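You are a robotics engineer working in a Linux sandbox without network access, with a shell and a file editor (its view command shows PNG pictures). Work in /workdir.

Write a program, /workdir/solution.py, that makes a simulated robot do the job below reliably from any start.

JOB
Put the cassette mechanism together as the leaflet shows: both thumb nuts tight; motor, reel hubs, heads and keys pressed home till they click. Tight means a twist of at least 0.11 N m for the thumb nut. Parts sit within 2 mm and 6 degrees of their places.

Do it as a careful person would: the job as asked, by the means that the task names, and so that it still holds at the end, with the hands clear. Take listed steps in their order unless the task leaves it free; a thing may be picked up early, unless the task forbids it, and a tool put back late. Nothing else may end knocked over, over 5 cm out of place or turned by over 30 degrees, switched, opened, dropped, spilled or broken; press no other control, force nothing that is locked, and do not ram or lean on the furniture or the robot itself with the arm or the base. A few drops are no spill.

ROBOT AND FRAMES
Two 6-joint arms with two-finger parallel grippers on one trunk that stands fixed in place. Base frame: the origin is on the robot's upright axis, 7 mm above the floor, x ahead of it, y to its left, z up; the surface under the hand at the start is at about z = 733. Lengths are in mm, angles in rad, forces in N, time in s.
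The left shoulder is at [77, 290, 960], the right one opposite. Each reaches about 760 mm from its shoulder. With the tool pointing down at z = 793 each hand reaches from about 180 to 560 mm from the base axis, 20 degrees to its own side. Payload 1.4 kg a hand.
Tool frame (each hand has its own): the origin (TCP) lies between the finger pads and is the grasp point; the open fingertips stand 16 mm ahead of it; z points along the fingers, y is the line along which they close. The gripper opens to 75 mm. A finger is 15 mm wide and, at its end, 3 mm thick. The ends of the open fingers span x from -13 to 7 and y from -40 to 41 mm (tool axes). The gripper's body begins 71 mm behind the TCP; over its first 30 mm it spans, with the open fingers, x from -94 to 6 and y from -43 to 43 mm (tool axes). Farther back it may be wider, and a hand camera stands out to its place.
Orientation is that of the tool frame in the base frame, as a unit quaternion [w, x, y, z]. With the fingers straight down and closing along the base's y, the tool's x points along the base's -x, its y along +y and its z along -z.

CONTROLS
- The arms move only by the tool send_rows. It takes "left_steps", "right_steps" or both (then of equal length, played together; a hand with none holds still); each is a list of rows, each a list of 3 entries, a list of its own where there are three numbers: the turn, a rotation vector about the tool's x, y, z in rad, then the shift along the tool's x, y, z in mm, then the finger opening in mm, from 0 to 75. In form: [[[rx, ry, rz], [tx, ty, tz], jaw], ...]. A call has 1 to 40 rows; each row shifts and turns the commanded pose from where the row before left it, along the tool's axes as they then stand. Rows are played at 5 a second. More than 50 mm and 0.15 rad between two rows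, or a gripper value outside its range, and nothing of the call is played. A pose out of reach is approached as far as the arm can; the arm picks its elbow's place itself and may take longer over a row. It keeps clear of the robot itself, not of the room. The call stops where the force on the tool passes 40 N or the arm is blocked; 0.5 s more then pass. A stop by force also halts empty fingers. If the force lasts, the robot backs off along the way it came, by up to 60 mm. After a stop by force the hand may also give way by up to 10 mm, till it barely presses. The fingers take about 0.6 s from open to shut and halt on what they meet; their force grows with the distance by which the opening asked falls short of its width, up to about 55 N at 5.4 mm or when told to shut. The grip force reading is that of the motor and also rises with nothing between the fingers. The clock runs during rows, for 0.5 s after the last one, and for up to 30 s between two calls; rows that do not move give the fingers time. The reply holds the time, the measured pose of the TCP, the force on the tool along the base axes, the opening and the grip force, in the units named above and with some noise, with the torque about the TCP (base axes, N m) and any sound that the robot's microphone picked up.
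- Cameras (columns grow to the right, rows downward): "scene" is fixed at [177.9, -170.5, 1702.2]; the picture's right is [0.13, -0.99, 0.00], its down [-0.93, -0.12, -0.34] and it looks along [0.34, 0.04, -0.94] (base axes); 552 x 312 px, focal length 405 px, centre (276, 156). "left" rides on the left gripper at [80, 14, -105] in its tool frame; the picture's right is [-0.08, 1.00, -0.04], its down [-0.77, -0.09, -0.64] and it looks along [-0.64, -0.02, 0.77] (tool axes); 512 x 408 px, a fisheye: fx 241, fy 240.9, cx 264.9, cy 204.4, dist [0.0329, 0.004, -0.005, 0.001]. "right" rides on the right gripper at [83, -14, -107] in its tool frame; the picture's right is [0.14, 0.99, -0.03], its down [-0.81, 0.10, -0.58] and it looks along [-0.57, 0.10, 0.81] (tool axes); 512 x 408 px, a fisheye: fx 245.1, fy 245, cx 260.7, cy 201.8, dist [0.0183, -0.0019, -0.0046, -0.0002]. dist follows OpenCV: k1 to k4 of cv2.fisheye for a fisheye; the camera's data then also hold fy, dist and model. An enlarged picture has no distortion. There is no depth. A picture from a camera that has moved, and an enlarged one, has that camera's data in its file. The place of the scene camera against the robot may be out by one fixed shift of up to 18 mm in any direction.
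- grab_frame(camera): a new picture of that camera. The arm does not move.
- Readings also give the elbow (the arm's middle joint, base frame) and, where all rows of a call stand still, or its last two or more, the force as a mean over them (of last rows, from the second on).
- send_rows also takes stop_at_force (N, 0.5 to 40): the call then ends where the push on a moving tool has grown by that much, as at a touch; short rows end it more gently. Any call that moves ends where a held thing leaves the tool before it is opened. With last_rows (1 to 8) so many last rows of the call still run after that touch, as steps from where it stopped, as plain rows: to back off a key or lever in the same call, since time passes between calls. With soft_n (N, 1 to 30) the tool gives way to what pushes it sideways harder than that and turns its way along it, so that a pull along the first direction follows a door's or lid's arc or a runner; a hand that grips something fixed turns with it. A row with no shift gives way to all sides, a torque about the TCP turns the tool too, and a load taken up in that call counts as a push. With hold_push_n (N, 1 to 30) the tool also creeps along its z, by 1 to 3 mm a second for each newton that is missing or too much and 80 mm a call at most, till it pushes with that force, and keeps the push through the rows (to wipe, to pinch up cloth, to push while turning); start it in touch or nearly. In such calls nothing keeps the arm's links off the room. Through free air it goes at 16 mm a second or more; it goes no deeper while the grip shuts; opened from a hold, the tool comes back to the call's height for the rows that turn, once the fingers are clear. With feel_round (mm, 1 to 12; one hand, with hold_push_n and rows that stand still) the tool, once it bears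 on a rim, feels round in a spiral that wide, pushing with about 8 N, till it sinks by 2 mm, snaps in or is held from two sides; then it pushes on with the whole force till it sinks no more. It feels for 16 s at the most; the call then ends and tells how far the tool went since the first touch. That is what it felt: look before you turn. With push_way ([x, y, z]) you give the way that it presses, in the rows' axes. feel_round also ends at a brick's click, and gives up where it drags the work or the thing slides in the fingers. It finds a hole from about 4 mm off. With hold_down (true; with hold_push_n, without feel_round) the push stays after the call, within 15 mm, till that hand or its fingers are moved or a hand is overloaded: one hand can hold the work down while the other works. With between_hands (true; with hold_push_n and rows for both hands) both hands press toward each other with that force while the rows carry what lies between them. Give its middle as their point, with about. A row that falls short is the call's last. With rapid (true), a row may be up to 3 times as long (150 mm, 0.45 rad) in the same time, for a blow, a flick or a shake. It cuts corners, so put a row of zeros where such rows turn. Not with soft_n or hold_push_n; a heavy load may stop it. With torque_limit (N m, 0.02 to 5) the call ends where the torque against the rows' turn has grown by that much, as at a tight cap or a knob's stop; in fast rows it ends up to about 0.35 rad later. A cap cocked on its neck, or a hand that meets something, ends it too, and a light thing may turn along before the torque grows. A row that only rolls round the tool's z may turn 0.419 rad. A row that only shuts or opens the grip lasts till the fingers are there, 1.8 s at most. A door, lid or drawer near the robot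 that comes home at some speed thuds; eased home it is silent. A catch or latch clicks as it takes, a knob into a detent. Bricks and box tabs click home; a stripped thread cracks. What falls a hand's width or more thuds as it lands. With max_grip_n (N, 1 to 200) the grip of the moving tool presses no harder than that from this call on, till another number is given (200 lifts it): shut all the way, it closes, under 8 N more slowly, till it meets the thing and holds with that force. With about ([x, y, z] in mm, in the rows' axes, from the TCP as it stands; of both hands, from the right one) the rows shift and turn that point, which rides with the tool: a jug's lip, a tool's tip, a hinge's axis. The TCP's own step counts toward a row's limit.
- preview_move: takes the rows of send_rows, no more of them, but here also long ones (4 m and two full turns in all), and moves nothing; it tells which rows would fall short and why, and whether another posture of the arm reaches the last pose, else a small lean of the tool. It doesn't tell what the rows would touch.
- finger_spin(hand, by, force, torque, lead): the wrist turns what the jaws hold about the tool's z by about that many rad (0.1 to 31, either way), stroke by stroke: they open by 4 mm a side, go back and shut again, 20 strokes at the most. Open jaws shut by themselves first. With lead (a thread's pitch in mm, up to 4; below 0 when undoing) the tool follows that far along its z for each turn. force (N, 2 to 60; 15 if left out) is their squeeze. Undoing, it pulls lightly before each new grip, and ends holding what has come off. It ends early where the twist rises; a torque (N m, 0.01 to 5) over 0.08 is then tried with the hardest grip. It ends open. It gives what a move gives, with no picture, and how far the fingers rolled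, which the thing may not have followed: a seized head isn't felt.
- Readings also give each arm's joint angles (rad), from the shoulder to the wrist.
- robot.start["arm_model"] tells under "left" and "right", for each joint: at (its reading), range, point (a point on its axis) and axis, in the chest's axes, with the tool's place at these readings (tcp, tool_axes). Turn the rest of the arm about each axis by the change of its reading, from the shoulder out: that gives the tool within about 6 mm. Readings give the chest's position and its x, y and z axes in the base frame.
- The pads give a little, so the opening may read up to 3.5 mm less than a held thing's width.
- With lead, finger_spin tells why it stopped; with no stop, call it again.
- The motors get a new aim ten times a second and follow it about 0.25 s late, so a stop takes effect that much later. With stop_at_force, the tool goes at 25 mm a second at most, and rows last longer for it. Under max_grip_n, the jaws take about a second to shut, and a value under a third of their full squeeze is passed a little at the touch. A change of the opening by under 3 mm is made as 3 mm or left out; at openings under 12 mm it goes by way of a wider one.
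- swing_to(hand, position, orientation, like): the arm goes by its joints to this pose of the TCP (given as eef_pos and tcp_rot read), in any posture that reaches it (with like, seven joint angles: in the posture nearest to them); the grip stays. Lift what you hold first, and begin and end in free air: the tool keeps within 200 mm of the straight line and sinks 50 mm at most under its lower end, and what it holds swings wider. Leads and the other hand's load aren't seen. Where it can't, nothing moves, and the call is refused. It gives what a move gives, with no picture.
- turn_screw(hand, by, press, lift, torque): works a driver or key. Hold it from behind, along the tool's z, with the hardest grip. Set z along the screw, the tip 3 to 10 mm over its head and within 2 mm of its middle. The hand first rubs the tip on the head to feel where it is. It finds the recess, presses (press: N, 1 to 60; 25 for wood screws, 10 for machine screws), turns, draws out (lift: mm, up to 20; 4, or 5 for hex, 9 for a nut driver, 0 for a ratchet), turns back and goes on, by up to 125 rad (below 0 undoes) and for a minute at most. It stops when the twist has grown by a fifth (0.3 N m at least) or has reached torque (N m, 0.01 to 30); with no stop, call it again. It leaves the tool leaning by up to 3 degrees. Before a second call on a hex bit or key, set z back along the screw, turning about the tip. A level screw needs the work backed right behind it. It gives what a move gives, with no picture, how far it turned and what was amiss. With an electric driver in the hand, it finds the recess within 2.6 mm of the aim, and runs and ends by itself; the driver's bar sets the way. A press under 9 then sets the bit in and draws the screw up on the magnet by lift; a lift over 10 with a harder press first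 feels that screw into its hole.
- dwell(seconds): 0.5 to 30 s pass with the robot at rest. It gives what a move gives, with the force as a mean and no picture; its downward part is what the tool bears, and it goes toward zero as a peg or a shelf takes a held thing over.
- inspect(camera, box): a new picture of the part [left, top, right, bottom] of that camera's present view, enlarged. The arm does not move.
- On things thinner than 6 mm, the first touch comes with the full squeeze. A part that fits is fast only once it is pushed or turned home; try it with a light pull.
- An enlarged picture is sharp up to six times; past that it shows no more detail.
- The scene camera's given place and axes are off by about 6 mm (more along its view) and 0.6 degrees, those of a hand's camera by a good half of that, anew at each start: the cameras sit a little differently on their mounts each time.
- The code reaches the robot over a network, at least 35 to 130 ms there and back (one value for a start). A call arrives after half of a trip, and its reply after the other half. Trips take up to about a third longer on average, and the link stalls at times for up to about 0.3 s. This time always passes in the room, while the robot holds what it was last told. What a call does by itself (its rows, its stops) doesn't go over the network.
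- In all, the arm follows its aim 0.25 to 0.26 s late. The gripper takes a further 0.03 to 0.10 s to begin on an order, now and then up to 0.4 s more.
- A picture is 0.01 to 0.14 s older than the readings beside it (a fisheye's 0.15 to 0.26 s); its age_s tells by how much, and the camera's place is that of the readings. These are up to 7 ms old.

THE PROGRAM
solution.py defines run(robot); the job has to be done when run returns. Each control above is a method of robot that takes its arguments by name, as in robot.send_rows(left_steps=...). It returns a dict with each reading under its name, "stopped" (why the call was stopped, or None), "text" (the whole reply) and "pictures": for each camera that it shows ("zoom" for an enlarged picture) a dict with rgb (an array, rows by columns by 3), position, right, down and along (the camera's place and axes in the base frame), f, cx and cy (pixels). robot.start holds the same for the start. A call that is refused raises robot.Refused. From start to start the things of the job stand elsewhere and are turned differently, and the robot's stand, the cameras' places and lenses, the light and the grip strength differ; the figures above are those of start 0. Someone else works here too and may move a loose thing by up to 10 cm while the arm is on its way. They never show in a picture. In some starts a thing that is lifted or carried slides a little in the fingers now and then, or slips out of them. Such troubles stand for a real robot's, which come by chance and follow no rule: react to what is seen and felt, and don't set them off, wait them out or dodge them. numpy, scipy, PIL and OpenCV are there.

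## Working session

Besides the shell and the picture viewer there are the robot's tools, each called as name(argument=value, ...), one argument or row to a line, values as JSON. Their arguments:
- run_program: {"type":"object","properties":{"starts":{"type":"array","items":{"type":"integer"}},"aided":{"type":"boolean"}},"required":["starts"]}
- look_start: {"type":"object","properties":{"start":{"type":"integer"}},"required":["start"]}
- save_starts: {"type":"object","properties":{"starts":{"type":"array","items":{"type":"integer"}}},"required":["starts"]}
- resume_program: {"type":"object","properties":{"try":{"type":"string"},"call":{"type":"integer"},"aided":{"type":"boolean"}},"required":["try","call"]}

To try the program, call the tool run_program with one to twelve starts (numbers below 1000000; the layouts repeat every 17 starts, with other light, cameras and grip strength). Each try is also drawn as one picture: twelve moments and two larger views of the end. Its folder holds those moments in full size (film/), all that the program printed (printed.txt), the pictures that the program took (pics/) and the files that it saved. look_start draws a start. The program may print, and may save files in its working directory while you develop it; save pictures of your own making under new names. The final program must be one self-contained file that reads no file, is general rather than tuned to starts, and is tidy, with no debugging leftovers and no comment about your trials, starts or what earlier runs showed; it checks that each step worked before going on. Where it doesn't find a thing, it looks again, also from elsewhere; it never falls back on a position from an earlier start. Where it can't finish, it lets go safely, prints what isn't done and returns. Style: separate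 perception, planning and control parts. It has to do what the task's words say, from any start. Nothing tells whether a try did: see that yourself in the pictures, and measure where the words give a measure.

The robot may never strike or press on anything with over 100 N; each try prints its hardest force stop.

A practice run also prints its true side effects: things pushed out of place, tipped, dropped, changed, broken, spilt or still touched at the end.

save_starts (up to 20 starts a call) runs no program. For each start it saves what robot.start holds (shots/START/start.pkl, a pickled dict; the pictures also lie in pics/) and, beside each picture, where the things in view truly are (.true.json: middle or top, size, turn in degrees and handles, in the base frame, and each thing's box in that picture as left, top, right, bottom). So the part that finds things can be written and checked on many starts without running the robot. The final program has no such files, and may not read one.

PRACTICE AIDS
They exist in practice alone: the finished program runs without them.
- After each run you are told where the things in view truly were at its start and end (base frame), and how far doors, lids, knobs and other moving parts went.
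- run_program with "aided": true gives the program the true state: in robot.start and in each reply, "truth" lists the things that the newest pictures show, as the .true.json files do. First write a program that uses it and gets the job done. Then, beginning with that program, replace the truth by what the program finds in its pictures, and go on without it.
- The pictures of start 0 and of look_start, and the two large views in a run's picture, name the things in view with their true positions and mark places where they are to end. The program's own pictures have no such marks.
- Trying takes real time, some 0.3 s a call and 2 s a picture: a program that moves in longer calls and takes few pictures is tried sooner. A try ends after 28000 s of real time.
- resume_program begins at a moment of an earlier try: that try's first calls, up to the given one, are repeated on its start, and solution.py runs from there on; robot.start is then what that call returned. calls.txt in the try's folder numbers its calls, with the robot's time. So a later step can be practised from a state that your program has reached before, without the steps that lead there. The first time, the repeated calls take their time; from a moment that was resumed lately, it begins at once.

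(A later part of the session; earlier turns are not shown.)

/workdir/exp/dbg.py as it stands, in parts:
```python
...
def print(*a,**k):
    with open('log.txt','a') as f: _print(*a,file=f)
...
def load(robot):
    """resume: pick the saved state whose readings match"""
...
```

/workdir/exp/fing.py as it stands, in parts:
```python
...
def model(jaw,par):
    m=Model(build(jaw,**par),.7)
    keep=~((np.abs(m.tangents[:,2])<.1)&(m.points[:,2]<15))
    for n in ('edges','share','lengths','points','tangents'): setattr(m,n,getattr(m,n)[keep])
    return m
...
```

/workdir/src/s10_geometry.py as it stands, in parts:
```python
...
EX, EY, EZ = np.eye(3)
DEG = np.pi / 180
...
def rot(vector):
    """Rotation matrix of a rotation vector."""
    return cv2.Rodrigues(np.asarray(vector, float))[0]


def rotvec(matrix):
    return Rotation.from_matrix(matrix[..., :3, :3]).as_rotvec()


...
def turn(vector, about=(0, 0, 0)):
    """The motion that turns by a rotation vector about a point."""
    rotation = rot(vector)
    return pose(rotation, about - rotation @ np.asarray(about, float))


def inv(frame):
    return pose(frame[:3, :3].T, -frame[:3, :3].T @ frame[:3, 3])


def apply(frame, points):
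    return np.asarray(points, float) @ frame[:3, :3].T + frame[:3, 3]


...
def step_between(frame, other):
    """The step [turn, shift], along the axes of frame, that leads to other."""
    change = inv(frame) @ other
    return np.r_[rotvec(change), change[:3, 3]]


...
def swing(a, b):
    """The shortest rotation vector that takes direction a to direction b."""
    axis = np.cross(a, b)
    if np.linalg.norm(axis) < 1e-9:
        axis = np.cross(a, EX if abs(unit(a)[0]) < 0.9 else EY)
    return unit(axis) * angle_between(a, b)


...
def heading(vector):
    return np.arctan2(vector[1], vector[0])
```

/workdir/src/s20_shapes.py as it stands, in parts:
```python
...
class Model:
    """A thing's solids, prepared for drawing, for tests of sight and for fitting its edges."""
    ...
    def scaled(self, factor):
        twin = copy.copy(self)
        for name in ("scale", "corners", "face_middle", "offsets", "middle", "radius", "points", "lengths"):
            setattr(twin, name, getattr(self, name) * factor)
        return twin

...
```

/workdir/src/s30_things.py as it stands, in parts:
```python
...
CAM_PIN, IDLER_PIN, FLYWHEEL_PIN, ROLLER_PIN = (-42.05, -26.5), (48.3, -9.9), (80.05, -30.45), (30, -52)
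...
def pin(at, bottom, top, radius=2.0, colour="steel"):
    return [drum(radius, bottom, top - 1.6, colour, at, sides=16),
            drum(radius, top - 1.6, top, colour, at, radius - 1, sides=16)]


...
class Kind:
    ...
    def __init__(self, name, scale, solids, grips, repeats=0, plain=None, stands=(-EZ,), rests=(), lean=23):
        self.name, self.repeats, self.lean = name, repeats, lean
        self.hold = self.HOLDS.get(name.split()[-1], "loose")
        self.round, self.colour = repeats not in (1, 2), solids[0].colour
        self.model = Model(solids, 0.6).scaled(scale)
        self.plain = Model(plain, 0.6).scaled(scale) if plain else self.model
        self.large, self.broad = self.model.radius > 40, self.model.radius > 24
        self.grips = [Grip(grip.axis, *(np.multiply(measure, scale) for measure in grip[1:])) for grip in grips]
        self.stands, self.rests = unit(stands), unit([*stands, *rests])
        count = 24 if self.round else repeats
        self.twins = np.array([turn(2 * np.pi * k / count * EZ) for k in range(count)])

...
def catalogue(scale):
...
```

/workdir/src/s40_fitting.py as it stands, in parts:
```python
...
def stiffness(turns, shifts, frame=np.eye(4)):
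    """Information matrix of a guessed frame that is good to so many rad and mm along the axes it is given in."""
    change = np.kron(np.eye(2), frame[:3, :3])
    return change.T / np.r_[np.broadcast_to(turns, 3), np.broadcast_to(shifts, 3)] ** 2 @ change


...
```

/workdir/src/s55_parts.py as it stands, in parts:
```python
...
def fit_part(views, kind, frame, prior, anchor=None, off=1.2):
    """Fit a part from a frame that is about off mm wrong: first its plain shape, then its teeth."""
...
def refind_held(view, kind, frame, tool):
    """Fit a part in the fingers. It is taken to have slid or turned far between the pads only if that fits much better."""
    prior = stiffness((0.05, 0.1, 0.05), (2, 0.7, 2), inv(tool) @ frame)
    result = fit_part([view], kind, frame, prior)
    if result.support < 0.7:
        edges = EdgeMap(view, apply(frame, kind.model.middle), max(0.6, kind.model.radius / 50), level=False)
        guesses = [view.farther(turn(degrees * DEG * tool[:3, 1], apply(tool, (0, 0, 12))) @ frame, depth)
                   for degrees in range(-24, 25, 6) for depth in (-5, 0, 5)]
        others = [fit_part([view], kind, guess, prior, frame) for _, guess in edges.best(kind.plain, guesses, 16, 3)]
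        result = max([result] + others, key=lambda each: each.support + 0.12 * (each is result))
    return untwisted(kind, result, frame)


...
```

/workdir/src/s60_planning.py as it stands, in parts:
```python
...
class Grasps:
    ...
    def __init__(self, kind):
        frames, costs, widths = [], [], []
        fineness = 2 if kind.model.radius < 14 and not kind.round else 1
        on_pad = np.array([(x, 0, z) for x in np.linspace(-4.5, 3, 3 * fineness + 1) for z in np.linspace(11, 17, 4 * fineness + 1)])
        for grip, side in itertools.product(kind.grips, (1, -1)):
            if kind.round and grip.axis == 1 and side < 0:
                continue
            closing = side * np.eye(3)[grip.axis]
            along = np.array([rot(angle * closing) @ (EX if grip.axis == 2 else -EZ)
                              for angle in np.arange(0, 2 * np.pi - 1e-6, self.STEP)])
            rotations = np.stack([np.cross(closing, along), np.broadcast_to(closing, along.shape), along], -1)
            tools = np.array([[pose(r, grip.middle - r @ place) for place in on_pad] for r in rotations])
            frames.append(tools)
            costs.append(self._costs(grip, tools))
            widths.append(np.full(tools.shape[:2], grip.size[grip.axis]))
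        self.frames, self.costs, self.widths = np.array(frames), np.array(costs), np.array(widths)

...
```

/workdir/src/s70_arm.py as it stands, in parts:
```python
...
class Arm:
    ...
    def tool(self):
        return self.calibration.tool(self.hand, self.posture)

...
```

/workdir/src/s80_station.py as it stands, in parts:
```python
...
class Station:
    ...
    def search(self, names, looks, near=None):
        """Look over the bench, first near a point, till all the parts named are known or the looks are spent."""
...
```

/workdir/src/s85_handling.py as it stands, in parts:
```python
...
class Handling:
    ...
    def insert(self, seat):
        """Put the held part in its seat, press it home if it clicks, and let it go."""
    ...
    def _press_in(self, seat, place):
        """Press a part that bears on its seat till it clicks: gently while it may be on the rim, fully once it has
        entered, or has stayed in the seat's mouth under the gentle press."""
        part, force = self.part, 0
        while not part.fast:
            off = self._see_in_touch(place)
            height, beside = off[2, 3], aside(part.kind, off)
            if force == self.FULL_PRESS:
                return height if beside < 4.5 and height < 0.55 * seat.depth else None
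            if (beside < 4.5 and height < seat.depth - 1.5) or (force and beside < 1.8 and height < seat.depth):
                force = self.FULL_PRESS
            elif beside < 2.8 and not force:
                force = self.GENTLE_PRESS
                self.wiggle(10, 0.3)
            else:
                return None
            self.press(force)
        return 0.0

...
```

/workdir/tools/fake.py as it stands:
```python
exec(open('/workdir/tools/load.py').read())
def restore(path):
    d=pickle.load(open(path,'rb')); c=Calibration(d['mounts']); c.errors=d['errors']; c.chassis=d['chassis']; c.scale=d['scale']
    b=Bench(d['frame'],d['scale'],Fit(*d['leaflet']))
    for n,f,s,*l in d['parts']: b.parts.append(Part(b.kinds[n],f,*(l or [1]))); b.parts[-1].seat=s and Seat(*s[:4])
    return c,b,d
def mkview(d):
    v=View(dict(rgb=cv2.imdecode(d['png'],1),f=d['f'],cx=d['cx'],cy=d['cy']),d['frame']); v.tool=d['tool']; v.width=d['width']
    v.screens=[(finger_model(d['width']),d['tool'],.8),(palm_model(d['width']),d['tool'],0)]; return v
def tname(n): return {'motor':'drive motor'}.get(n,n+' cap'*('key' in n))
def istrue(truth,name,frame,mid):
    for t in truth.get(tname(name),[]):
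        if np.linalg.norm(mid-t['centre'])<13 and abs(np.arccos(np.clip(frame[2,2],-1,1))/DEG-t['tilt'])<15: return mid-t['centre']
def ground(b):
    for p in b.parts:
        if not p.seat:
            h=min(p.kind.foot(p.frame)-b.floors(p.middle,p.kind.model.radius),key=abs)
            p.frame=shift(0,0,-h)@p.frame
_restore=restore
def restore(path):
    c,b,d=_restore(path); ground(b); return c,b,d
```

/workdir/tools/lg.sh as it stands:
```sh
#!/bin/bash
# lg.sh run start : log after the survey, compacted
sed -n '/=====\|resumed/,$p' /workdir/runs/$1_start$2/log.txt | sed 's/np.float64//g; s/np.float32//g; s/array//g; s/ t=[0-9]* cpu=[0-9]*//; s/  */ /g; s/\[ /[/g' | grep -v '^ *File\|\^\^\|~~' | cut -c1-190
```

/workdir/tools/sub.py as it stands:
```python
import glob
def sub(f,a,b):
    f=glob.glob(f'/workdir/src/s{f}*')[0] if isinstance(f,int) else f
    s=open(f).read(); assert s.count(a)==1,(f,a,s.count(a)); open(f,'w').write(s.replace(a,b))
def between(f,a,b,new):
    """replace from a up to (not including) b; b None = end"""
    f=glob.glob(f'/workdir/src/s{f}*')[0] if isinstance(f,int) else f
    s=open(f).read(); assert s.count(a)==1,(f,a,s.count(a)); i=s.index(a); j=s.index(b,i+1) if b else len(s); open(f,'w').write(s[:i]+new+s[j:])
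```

```bash
cd /workdir && sed -n 1,32p src/s55_parts.py; cat tools/load.py | head -30; cat > tools/held_test.py <<'E'
exec(open('/workdir/tools/fake.py').read())
import re,sys
np.set_printoptions(precision=2,suppress=True,linewidth=200)
def offv(m): return np.array(re.findall(r'-?\d+\.?\d*',m.split('OFF')[1]),float)
def cases():
  for f in sorted(glob.glob('/workdir/runs/04[1-9]*/log.txt')):
    txt=open(f).read(); L=txt.split('\n'); step=''; d=f[:-8]
    m=re.search(r"order \[.*\] (\S+)",txt)
    if not m: continue
    s=float(m[1]); H=sorted(int(os.path.basename(g)[:4]) for g in glob.glob(d+'/dump/*_refind_held.pkl'))
    for i,l in enumerate(L):
        if '=====' in l: step=l.split('===== ')[-1]
        if 'PLAN' in l: tilt=int((re.findall(r"'tilt', (-?\d+)",l)or[0])[0])
        if 'nearness' in l: g=int(l.split()[0][1:]); done=False
        if 'wiggle 10' in l and 'head' in step and tilt<-30 and not done:
            b=[m for m in L[i-5:i] if 'OFF' in m][-1:]
            if not b or offv(b[0])[2]-6*s>-0.3: continue
            n=int(b[0].split()[0][1:]); done=True
            yield d,s,[k for k in H if g<k<=n],n
def square(grasp):
    axis=np.round(grasp[:3,1]); return turn(swing(grasp[:3,1],axis),apply(grasp,(0,0,13)))@grasp
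def run(pri,sq=True):
    out=[]
    for d,s,hs,n in CASES:
        kinds=KINDS.setdefault(s,None) or catalogue(s); KINDS[s]=kinds; grasp=None; sup=[]
        for k in hs:
            D=pickle.load(open(f'{d}/dump/{k:04d}_refind_held.pkl','rb')); v=mkview(D['view']); kind=kinds[D['kind']]
            if grasp is None:
                grasp=inv(D['guess'])@v.tool; grasp=square(grasp) if sq else grasp; g0=grasp
            if os.path.exists(f'{d}/dump/{k+1:04d}_seat.pkl'):
                S=pickle.load(open(f'{d}/dump/{k+1:04d}_seat.pkl','rb')); v.screens.append((Model(pin(ROLLER_PIN,8.1,20.3)).scaled(s),S['chassis'],1.0))
            fr=v.tool@inv(grasp); r=fit_part([v],kind,fr,stiffness(*pri,inv(v.tool)@fr)); grasp=inv(r.frame)@v.tool; sup.append(r.support)
        o=inv(S['seat'])@r.frame; a=heading((inv(S['seat'])@v.frame)[:3,3])
        out.append((d[-12:],kind.name,np.r_[rot(-a*EZ)@o[:3,3]-(0,0,6*s),rotvec(o)/DEG,min(sup),np.mean(sup)],step_between(inv(g0),inv(grasp))/[DEG,DEG,DEG,1,1,1]))
    return out
CASES=list(cases()); KINDS={}
if __name__=='__main__':
  for name,pri,sq in (('now',((.05,.1,.05),(2,.7,2)),False),('flush',((1e-4,.1,1e-4),(2,.7,2)),True),('fixed rot',((1e-4,)*3,(2,.7,2)),True),('blind',((1e-4,)*3,(1e-3,)*3),True)):
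    out=run(pri,sq); print(name)
    for k in ('erase head','play head'):
        A=np.array([o[2] for o in out if o[1]==k]); print(' ',k,len(A),'mean',A.mean(0),'sd',A.std(0))
E
python3 tools/held_test.py
```

```text
# =====================================================================================
# PERCEPTION: finding the parts
# =====================================================================================


def fit_part(views, kind, frame, prior, anchor=None, off=1.2):
    """Fit a part from a frame that is about off mm wrong: first its plain shape, then its teeth."""
    anchor = frame if anchor is None else anchor
    reach = max(4, off * max(view.pixels_per_mm(frame[:3, 3]) for view in views))
    frame = fit(views, kind.plain, frame, prior, np.geomspace(reach, 3.5, 4), anchor, 350).frame
    if kind.plain is not kind.model:
        phases = [turn(2 * np.pi * k / 4 / kind.repeats * EZ) for k in range(4)]
        frame = max((fit(views, kind.model, frame @ phase, prior, (reach / 2 + 1, 3), anchor @ phase, 350)
                     for phase in phases), key=lambda result: result.support).frame
    if kind.large:  # the plate's upper and lower edges are easily mistaken for each other
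        frame = max((fit(views, kind.model, views[0].farther(frame, depth), prior, (4, 3, 2), anchor, 350)
                     for depth in (-3, -1.5, 0, 1.5, 3)), key=lambda result: result.support).frame
    if kind.round:
        anchor = anchor @ turn(step_between(anchor, frame)[2] * EZ)
    return fit(views, kind.model, frame, prior, (3, 2, 2), anchor)


def untwisted(kind, result, frame):
    """The fit of a round part, turned about its axis to head like an earlier frame."""
    if kind.round:
        result = result._replace(frame=pose(rot(swing(frame[:3, 2], result.frame[:3, 2])) @ frame[:3, :3], result.frame[:3, 3]))
    return result


def refind_lying(view, kind, frame):
    """Fit a part that should lie about as it was seen before."""
    edges = EdgeMap(view, apply(frame, kind.model.middle), max(0.6, kind.model.radius / 50))
import glob, os, sys, pickle, time
os.environ.setdefault('OPENBLAS_NUM_THREADS','1')
for _f in sorted(glob.glob('/workdir/src/s*.py')):
    exec(compile(open(_f).read(),_f,'exec'))
np.set_printoptions(precision=2,suppress=True,linewidth=170)
def camframe(p):
    R=np.c_[p['right'],p['down'],p['along']]; u,_,vt=np.linalg.svd(R)
    return pose(u@vt,p['position'])
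def draw(view,items,sc=1.0,crop=None,text=''):
    im=cv2.resize(view.rgb[...,::-1].copy(),None,fx=sc,fy=sc,interpolation=cv2.INTER_CUBIC)
    for k,(m,T) in enumerate(items):
        c,px,n,l=outline(view,m,T)
        for p in (px+.5)*sc-.5:
            x,y=int(round(p[0])),int(round(p[1]))
            if 0<=x<im.shape[1] and 0<=y<im.shape[0]: im[y,x]=[(255,0,255),(255,255,0),(0,0,255)][k%3]
    if crop is not None:
        c,h=crop; im=cv2.getRectSubPix(im,(h,h),tuple(map(float,np.round(np.array(c)*sc)+.5*(h%2==0))))
    cv2.putText(im,text,(3,12),0,0.42,(0,255,255),1)
    return im
def mont(ims,cols,out='/tmp/m.png'):
    h=max(i.shape[0] for i in ims); w=max(i.shape[1] for i in ims)
    M=np.zeros(((len(ims)+cols-1)//cols*h,cols*w,3),np.uint8)
    for k,i in enumerate(ims): M[k//cols*h:k//cols*h+i.shape[0],k%cols*w:k%cols*w+i.shape[1]]=i
    cv2.imwrite(out,M)
def bundle(build,par,views,frames,fixed=(),spacing=1.0,reaches=(6,4,3,2,2),sig=1.0,scale=1.0,prior=None):
    """refine shape parameters with a free pose per view"""
    names=[k for k in par if k not in fixed]; par=dict(par); frames=list(frames)
    sc=np.broadcast_to(scale,len(views))
    corners=lambda p: np.vstack([np.vstack([s.low,s.high]) for s in build(**p)])
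    for reach in reaches:
now
  erase head 30 mean [ 0.54 -0.14 -0.48  0.21 -0.08  0.2   0.86  0.91] sd [1.5  0.15 0.23 0.54 1.31 1.44 0.06 0.04]
  play head 20 mean [ 1.22 -0.23 -0.77  0.26  0.1   0.3   0.76  0.83] sd [1.28 0.4  0.25 1.15 1.33 2.61 0.21 0.14]
flush
  erase head 30 mean [ 0.61  0.02 -0.49 -0.51 -0.07 -2.54  0.81  0.87] sd [1.6  0.12 0.25 0.54 1.96 1.96 0.07 0.05]
  play head 20 mean [ 0.99  0.07 -0.69 -0.09  0.52 -1.72  0.72  0.79] sd [0.52 0.25 0.28 0.37 0.82 2.04 0.19 0.14]
fixed rot
  erase head 30 mean [ 0.49  0.02 -0.43 -0.47  1.23 -2.55  0.8   0.85] sd [0.79 0.11 0.24 0.55 1.21 1.96 0.04 0.04]
  play head 20 mean [ 1.17  0.07 -0.68 -0.09  0.14 -1.72  0.73  0.8 ] sd [0.7  0.24 0.23 0.38 0.78 2.04 0.18 0.14]
blind
  erase head 30 mean [ 1.76 -0.22 -0.29 -0.47  1.23 -2.55  0.27  0.34] sd [0.62 0.18 0.44 0.56 1.21 1.96 0.15 0.17]
  play head 20 mean [ 1.74 -0.22 -0.63 -0.08  0.14 -1.72  0.28  0.34] sd [0.45 0.21 0.43 0.38 0.78 2.04 0.12 0.12]
```

```bash
cd /workdir && python3 - <<'E'
import sys; sys.path.insert(0,'tools')
from sub import *
sub(85,'(force and beside < 1.8 and height < seat.depth):','(force and beside < 1.8 and height < seat.depth - 0.5):')
sub(30,'''        self.large, self.broad = self.model.radius > 40, self.model.radius > 24
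''','''        self.large, self.broad = self.model.radius > 40, self.model.radius > 24
        self.fiddly = self.model.radius < 14 and not self.round
''')
sub(60,'fineness = 2 if kind.model.radius < 14 and not kind.round else 1','fineness = 2 if kind.fiddly else 1')
sub(55,'''    """Fit a part in the fingers. It is taken to have slid or turned far between the pads only if that fits much better."""
    prior = stiffness((0.05, 0.1, 0.05), (2, 0.7, 2), inv(tool) @ frame)
    result = fit_part([view], kind, frame, prior)
    if result.support < 0.7:
''','''    """Fit a part in the fingers. It is taken to have slid or turned far between the pads only if that fits much better.
    A fiddly part shows too little for slight turns to be seen, so it is taken to lie flush with the pads."""
    closing, across, about = tool[:3, 1] @ frame[:3, :3], 0.05, 0.1
    if kind.fiddly and np.abs(closing).max() > 0.98:
        frame, across, about = frame @ turn(swing(closing.round(), closing), kind.model.middle), 1e-4, 0.002
    result = fit_part([view], kind, frame, stiffness((across, about, across), (2, 0.7, 2), inv(tool) @ frame))
    if result.support < 0.7:
        prior = stiffness((across, 0.1, across), (2, 0.7, 2), inv(tool) @ frame)
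''')
E
cat > tools/held_test2.py <<'E'
exec(open('/workdir/tools/held_test.py').read().split("if __name__")[0])
out=[]
for d,s,hs,n in CASES:
    kinds=KINDS.get(s) or catalogue(s); KINDS[s]=kinds; grasp=None; sup=[]
    for k in hs:
        D=pickle.load(open(f'{d}/dump/{k:04d}_refind_held.pkl','rb')); v=mkview(D['view']); kind=kinds[D['kind']]
        if grasp is None: grasp=g0=inv(D['guess'])@v.tool
        if os.path.exists(f'{d}/dump/{k+1:04d}_seat.pkl'):
            S=pickle.load(open(f'{d}/dump/{k+1:04d}_seat.pkl','rb')); v.screens.append((Model(pin(ROLLER_PIN,8.1,20.3)).scaled(s),S['chassis'],1.0))
        r=refind_held(v,kind,v.tool@inv(grasp),v.tool); grasp=inv(r.frame)@v.tool; sup.append(r.support)
    o=inv(S['seat'])@r.frame; a=heading((inv(S['seat'])@v.frame)[:3,3])
    out.append((d[-12:],kind.name,np.r_[rot(-a*EZ)@o[:3,3]-(0,0,6*s),rotvec(o)/DEG,min(sup),np.mean(sup)],step_between(inv(g0),inv(grasp))/[DEG,DEG,DEG,1,1,1]))
for k in ('erase head','play head'):
    A=np.array([o[2] for o in out if o[1]==k]); print(' ',k,len(A),'mean',A.mean(0),'sd',A.std(0))
for o in sorted(out,key=lambda o:o[1]):
    if o[2][6]<0.7 or abs(o[2][0]-.7)>1.2 or abs(o[3][1])>3: print(*o)
E
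python3 tools/held_test2.py
```

```text
  erase head 30 mean [ 0.46  0.02 -0.43 -0.47  1.23 -2.55  0.8   0.85] sd [0.76 0.11 0.24 0.55 1.25 1.96 0.04 0.04]
  play head 20 mean [ 1.16  0.07 -0.69 -0.09  0.14 -1.72  0.74  0.8 ] sd [0.64 0.24 0.23 0.38 0.78 2.04 0.18 0.14]
041_start135 erase head [-0.62 -0.13 -0.67 -0.39  0.02  0.04  0.77  0.8 ] [-0.19  0.01 -0.24  0.76  0.16 -0.53]
042_start154 erase head [ 2.63 -0.02 -0.12 -0.81  2.82 -1.72  0.9   0.93] [-0.26  0.09  0.12  0.42  0.12  0.55]
048_start175 erase head [ 2.16 -0.3  -0.07 -1.    0.37 -1.41  0.72  0.75] [-0.1   0.12  0.08  0.21  0.23  0.01]
048_start177 erase head [-0.94  0.01 -0.97 -0.18 -0.33 -3.46  0.78  0.88] [-0.03 -0.18 -0.34 -2.23  0.23 -0.4 ]
049_start186 erase head [-0.73  0.01 -0.47 -0.51  1.35  1.78  0.8   0.84] [ 0.31  0.    0.48  1.62  0.42 -0.22]
041_start152 play head [ 1.02 -0.34 -0.52 -1.12  0.48  2.78  0.29  0.43] [ 0.14  0.22 -0.34  0.14  0.26  0.49]
042_start157 play head [ 3.52 -0.24 -0.85 -0.1   0.65  1.89  0.35  0.55] [ 0.1  -0.16 -0.18 -1.89  0.58  0.45]
045_start162 play head [ 0.95  0.28 -0.7   0.18 -0.28 -1.85  0.68  0.81] [-0.11 -0.03  0.34 -1.09  0.35  0.12]
049_start186 play head [ 1.04 -0.11 -0.76  0.31 -1.29  1.42  0.35  0.54] [-0.    0.14  0.    0.18  0.25 -0.04]
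```

```bash
cd /workdir && tools/lg.sh 049 186 | sed -n '/===== 13/,$p' | cut -c1-170 | head -150
```

```text
#883 ===== 13 pinch roller
#883 PLAN pinch roller [693.18 44.35 728.37] None
#883 FETCH ('left', (14.4), (6.9), True, ([33., -25., -34.]))
#884 fingers 22.9 -> 23.3 [-0.1 -0.4 -0. ]
#887 lying 0.42 [-8.2 -6.2 1.1] [-2. 5. -1.]
pinch roller: the pinch roller isn't where it was; trying again
#890 spot [693. 44. 734.] pinch roller 0.86 up [0. 0. 1.] (([-0.65, -0.69, -2.28]), 0)
#890 PLAN pinch roller [692.36 42.32 728.31] None
#890 FETCH ('left', (13.8), (4.8), True, ([-43., -6., -49.]))
#891 fingers 22.3 -> 22.1 [-0.3 2.1 -1. ]
#894 lying 0.9 [-7.4 6.7 -0.5] [-0. 0. 0.]
#896 spot [701. 45. 739.] pinch roller 0.84 up [0. 0. 1.] (([1.48, 0.56, -2.16]), 0)
#896 PLAN pinch roller [694.5 43.59 728.43] None
#896 FETCH ('left', (14.2), (4.1), True, ([-30., -8., -47.]))
#897 fingers 22.7 -> 22.7 [0.4 0.9 -0.1]
#900 lying 0.77 [-9.2 3.6 -1.4] [-0. -0. 0.]
#901 desc [-2.2 -2.5 1.1] Fz 1.6
#902 desc [1.9 0.4 3.1] Fz 2.9
#903 lying 0.74 [-5.9 2.2 2.2] [-0. -0. 0.]
#904 desc [-8.7 2. -4.5] Fz -1.5
#905 desc [-3.6 3.5 10.1] Fz 1.8
#906 lying 0.78 [-0.4 -0.4 -1.9] [-0. 0. 0.]
#907 desc [-5. 0.7 3.9] Fz 2.9
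#908 desc [-1.7 3.1 11.5] Fz 1.2
#909 lying 0.8 [0.5 -0.1 1.3] [0. 0. -0.]
#910 desc [-5.3 3.3 8.6] Fz 0.7
#911 lying 0.77 [-0.4 0.5 -0.8] [-0. -0. 0.]
pinch roller: the fingers didn't get round the pinch roller; trying again
#914 spot [707. 45. 745.] reel hub 0.44 up [-0.76 0.02 -0.65] (([18.35, 50.44, -11.46]), 0)
#917 spot [707. 45. 745.]
#920 spot [707. 45. 745.] pinch roller 0.44 up [-1. 0. 0.05] (([4.28, -6.26, -0.48]), 0)
#922 tile 6
#923 spot [692. 46. 740.] pinch roller 0.95 up [0.01 0.01 1. ] (([1.24, 1.31, -2.17]), 0)
#923 PLAN pinch roller [694.3 44.34 728.43] None
#923 FETCH ('left', (13.8), (6.2), True, ([-35., -5., -47.]))
#924 fingers 22.3 -> 22.1 [0.2 0.9 -0.9]
#927 lying 0.79 [-10.1 4. -0.8] [0. 0. -0.]
#929 spot [702. 44. 741.] pinch roller 0.87 up [0. 0. 1.] (([1.88, 0.54, -2.16]), 0)
#929 PLAN pinch roller [694.9 43.55 728.44] None
#929 FETCH ('left', (6.1), (9.6), False, ([58., -35., -8.]))
#930 fingers 14.6 -> 14.9 [-2. 0.7 -1.8]
#933 lying 0.83 [-4.2 -7. -2.1] [0. -0. 0.]
#934 desc [1. 0.3 1.9] Fz 2.1
#935 desc [-0.5 1.2 3. ] Fz 1.4
#936 lying 0.76 [-1.2 -1.9 -0.6] [0. 0. -0.]
#937 desc [0.3 0.3 0.1] Fz 1.4
#938 lying 0.69 [-1. -1.5 0.1] [-0. -0. 0.]
#939 fingers 0 -> 0.0 [4.6 -1.9 6.2]
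#939 nearness 0 grip 43.9
pinch roller: the pinch roller isn't in the fingers as it should be; trying again
#942 fingers 10.6 -> 10.9 [3.2 -0.7 9.5]
#947 spot [700. 44. 734.] pinch roller 0.82 up [0.01 0. 1. ] (([1.82, -1.68, -2.15]), 0)
#947 PLAN pinch roller [697.86 35.34 728.44] None
#947 FETCH None
pinch roller: the pinch roller can't be reached; trying again
#949 spot [698. 35. 734.] pinch roller 0.83 up [0.01 0. 1. ] (([1.48, -2.06, -2.16]), 0)
#949 PLAN pinch roller [697.51 34.94 728.44] None
#949 FETCH ('left', (6.1), (11.2), False, ([21., -37., -24.]))
#950 fingers 14.6 -> 14.5 [1.5 -0.8 2.3]
#953 lying 0.42 [-9. -2.8 -1.8] [-4. 4. -2.]
pinch roller: the pinch roller isn't where it was; trying again
#956 spot [697. 35. 734.] pinch roller 0.82 up [0. 0. 1.] (([1.57, 0.21, -2.23]), 0)
#956 PLAN pinch roller [697.59 37.23 728.37] None
#956 FETCH None
pinch roller: the pinch roller can't be reached; trying again
#958 spot [698. 37. 734.] pinch roller 0.83 up [0. 0. 1.] (([1.37, -1.23, -2.19]), 0)
#958 PLAN pinch roller [697.4 35.8 728.41] None
#958 FETCH ('left', (12.0), (11.9), True, ([33., -30., -34.]))
#959 fingers 20.5 -> 20.2 [0.1 0.3 1.4]
#962 lying 0.73 [-5.4 -2.2 0.4] [0. -0. -0.]
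#963 desc [0.5 0.3 2.7] Fz 1.6
#964 desc [0.5 -0.2 2.2] Fz 2.3
#965 lying 0.53 [-3.4 -1.2 1.7] [-0. -0. 0.]
#966 desc [1.1 -0.2 3.7] Fz 1.1
#967 desc [1.7 -0.9 3.3] Fz 1.1
#968 lying 0.26 [-3.8 -1.5 2.7] [-2. 3. -1.]
pinch roller: the pinch roller isn't where it was; trying again
#972 spot [705. 39. 738.] pinch roller 0.83 up [0. 0. 1.] (([1.22, -0.84, -2.19]), 0)
#972 PLAN pinch roller [697.24 36.18 728.41] None
#972 FETCH None
pinch roller: the pinch roller can't be reached; trying again
#974 spot [697. 36. 734.] pinch roller 0.83 up [0. 0. 1.] (([1.32, -0.92, -2.2 ]), 0)
#974 PLAN pinch roller [697.34 36.1 728.4 ] None
#974 FETCH ('left', (13.5), (10.0), True, ([-31., -5., -47.]))
#975 fingers 22.0 -> 22.1 [-0.1 -0.8 -0. ]
#978 lying 0.44 [-11.2 5.7 5.2] [-0. 7. -0.]
pinch roller: the pinch roller isn't where it was; trying again
#983 spot [697. 36. 734.] pinch roller 0.83 up [0. 0. 1.] (([1.32, -1.51, -2.19]), 0)
#983 Traceback (most recent call last):
 SPY=Spy(robot); _run(SPY)
 Step(station, left[0]).complete()
 old=getattr(cls,name); setattr(cls,name,lambda *a,**k: f(old,*a,**k))
 say('=====',k,s.seat.kind); old(s); save(s.station,ORDER,f'seat{k}')
 self._carry(self._locate())
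 old=getattr(cls,name); setattr(cls,name,lambda *a,**k: f(old,*a,**k))
 if s.carries>11: raise RuntimeError('too many carries')
RuntimeError: too many carries

#983 END
```

```bash
cd /workdir && wc -l src/*.py && ls exp tools
```

```text
    90 src/s10_geometry.py
    67 src/s15_kinematics.py
   136 src/s20_shapes.py
   328 src/s30_things.py
   239 src/s40_fitting.py
   104 src/s45_calibration.py
   145 src/s50_looking.py
   205 src/s55_parts.py
   465 src/s60_planning.py
   150 src/s70_arm.py
   253 src/s80_station.py
   338 src/s85_handling.py
   144 src/s90_job.py
  2664 total
exp:
bd.py
cal2.py
cal3.py
cal4.py
ch2.py
chassis_ba.py
dbg.py
e1.py
e10.py
e11.py
e12.py
e13.py
e14.py
e15.py
e16.py
e17.py
e18.py
e2.py
e20.py
e21.py
e3.py
e4.py
e5.py
e6.py
e7.py
e8.py
e9.py
fing.py
k1.py
kin.py
lib0.py
lib1.py
parts.py
prep.py
var

tools:
crops.py
ends.py
fake.py
gentle.py
held_test.py
held_test2.py
lg.sh
lm.py
load.py
mk.sh
mont.py
mouth.py
mouth2.py
near.py
plan_all.py
plan_test.py
plot.py
rec_test.py
seatlib.py
snaps.py
sub.py
taps.py
tilts.py
why.py
```

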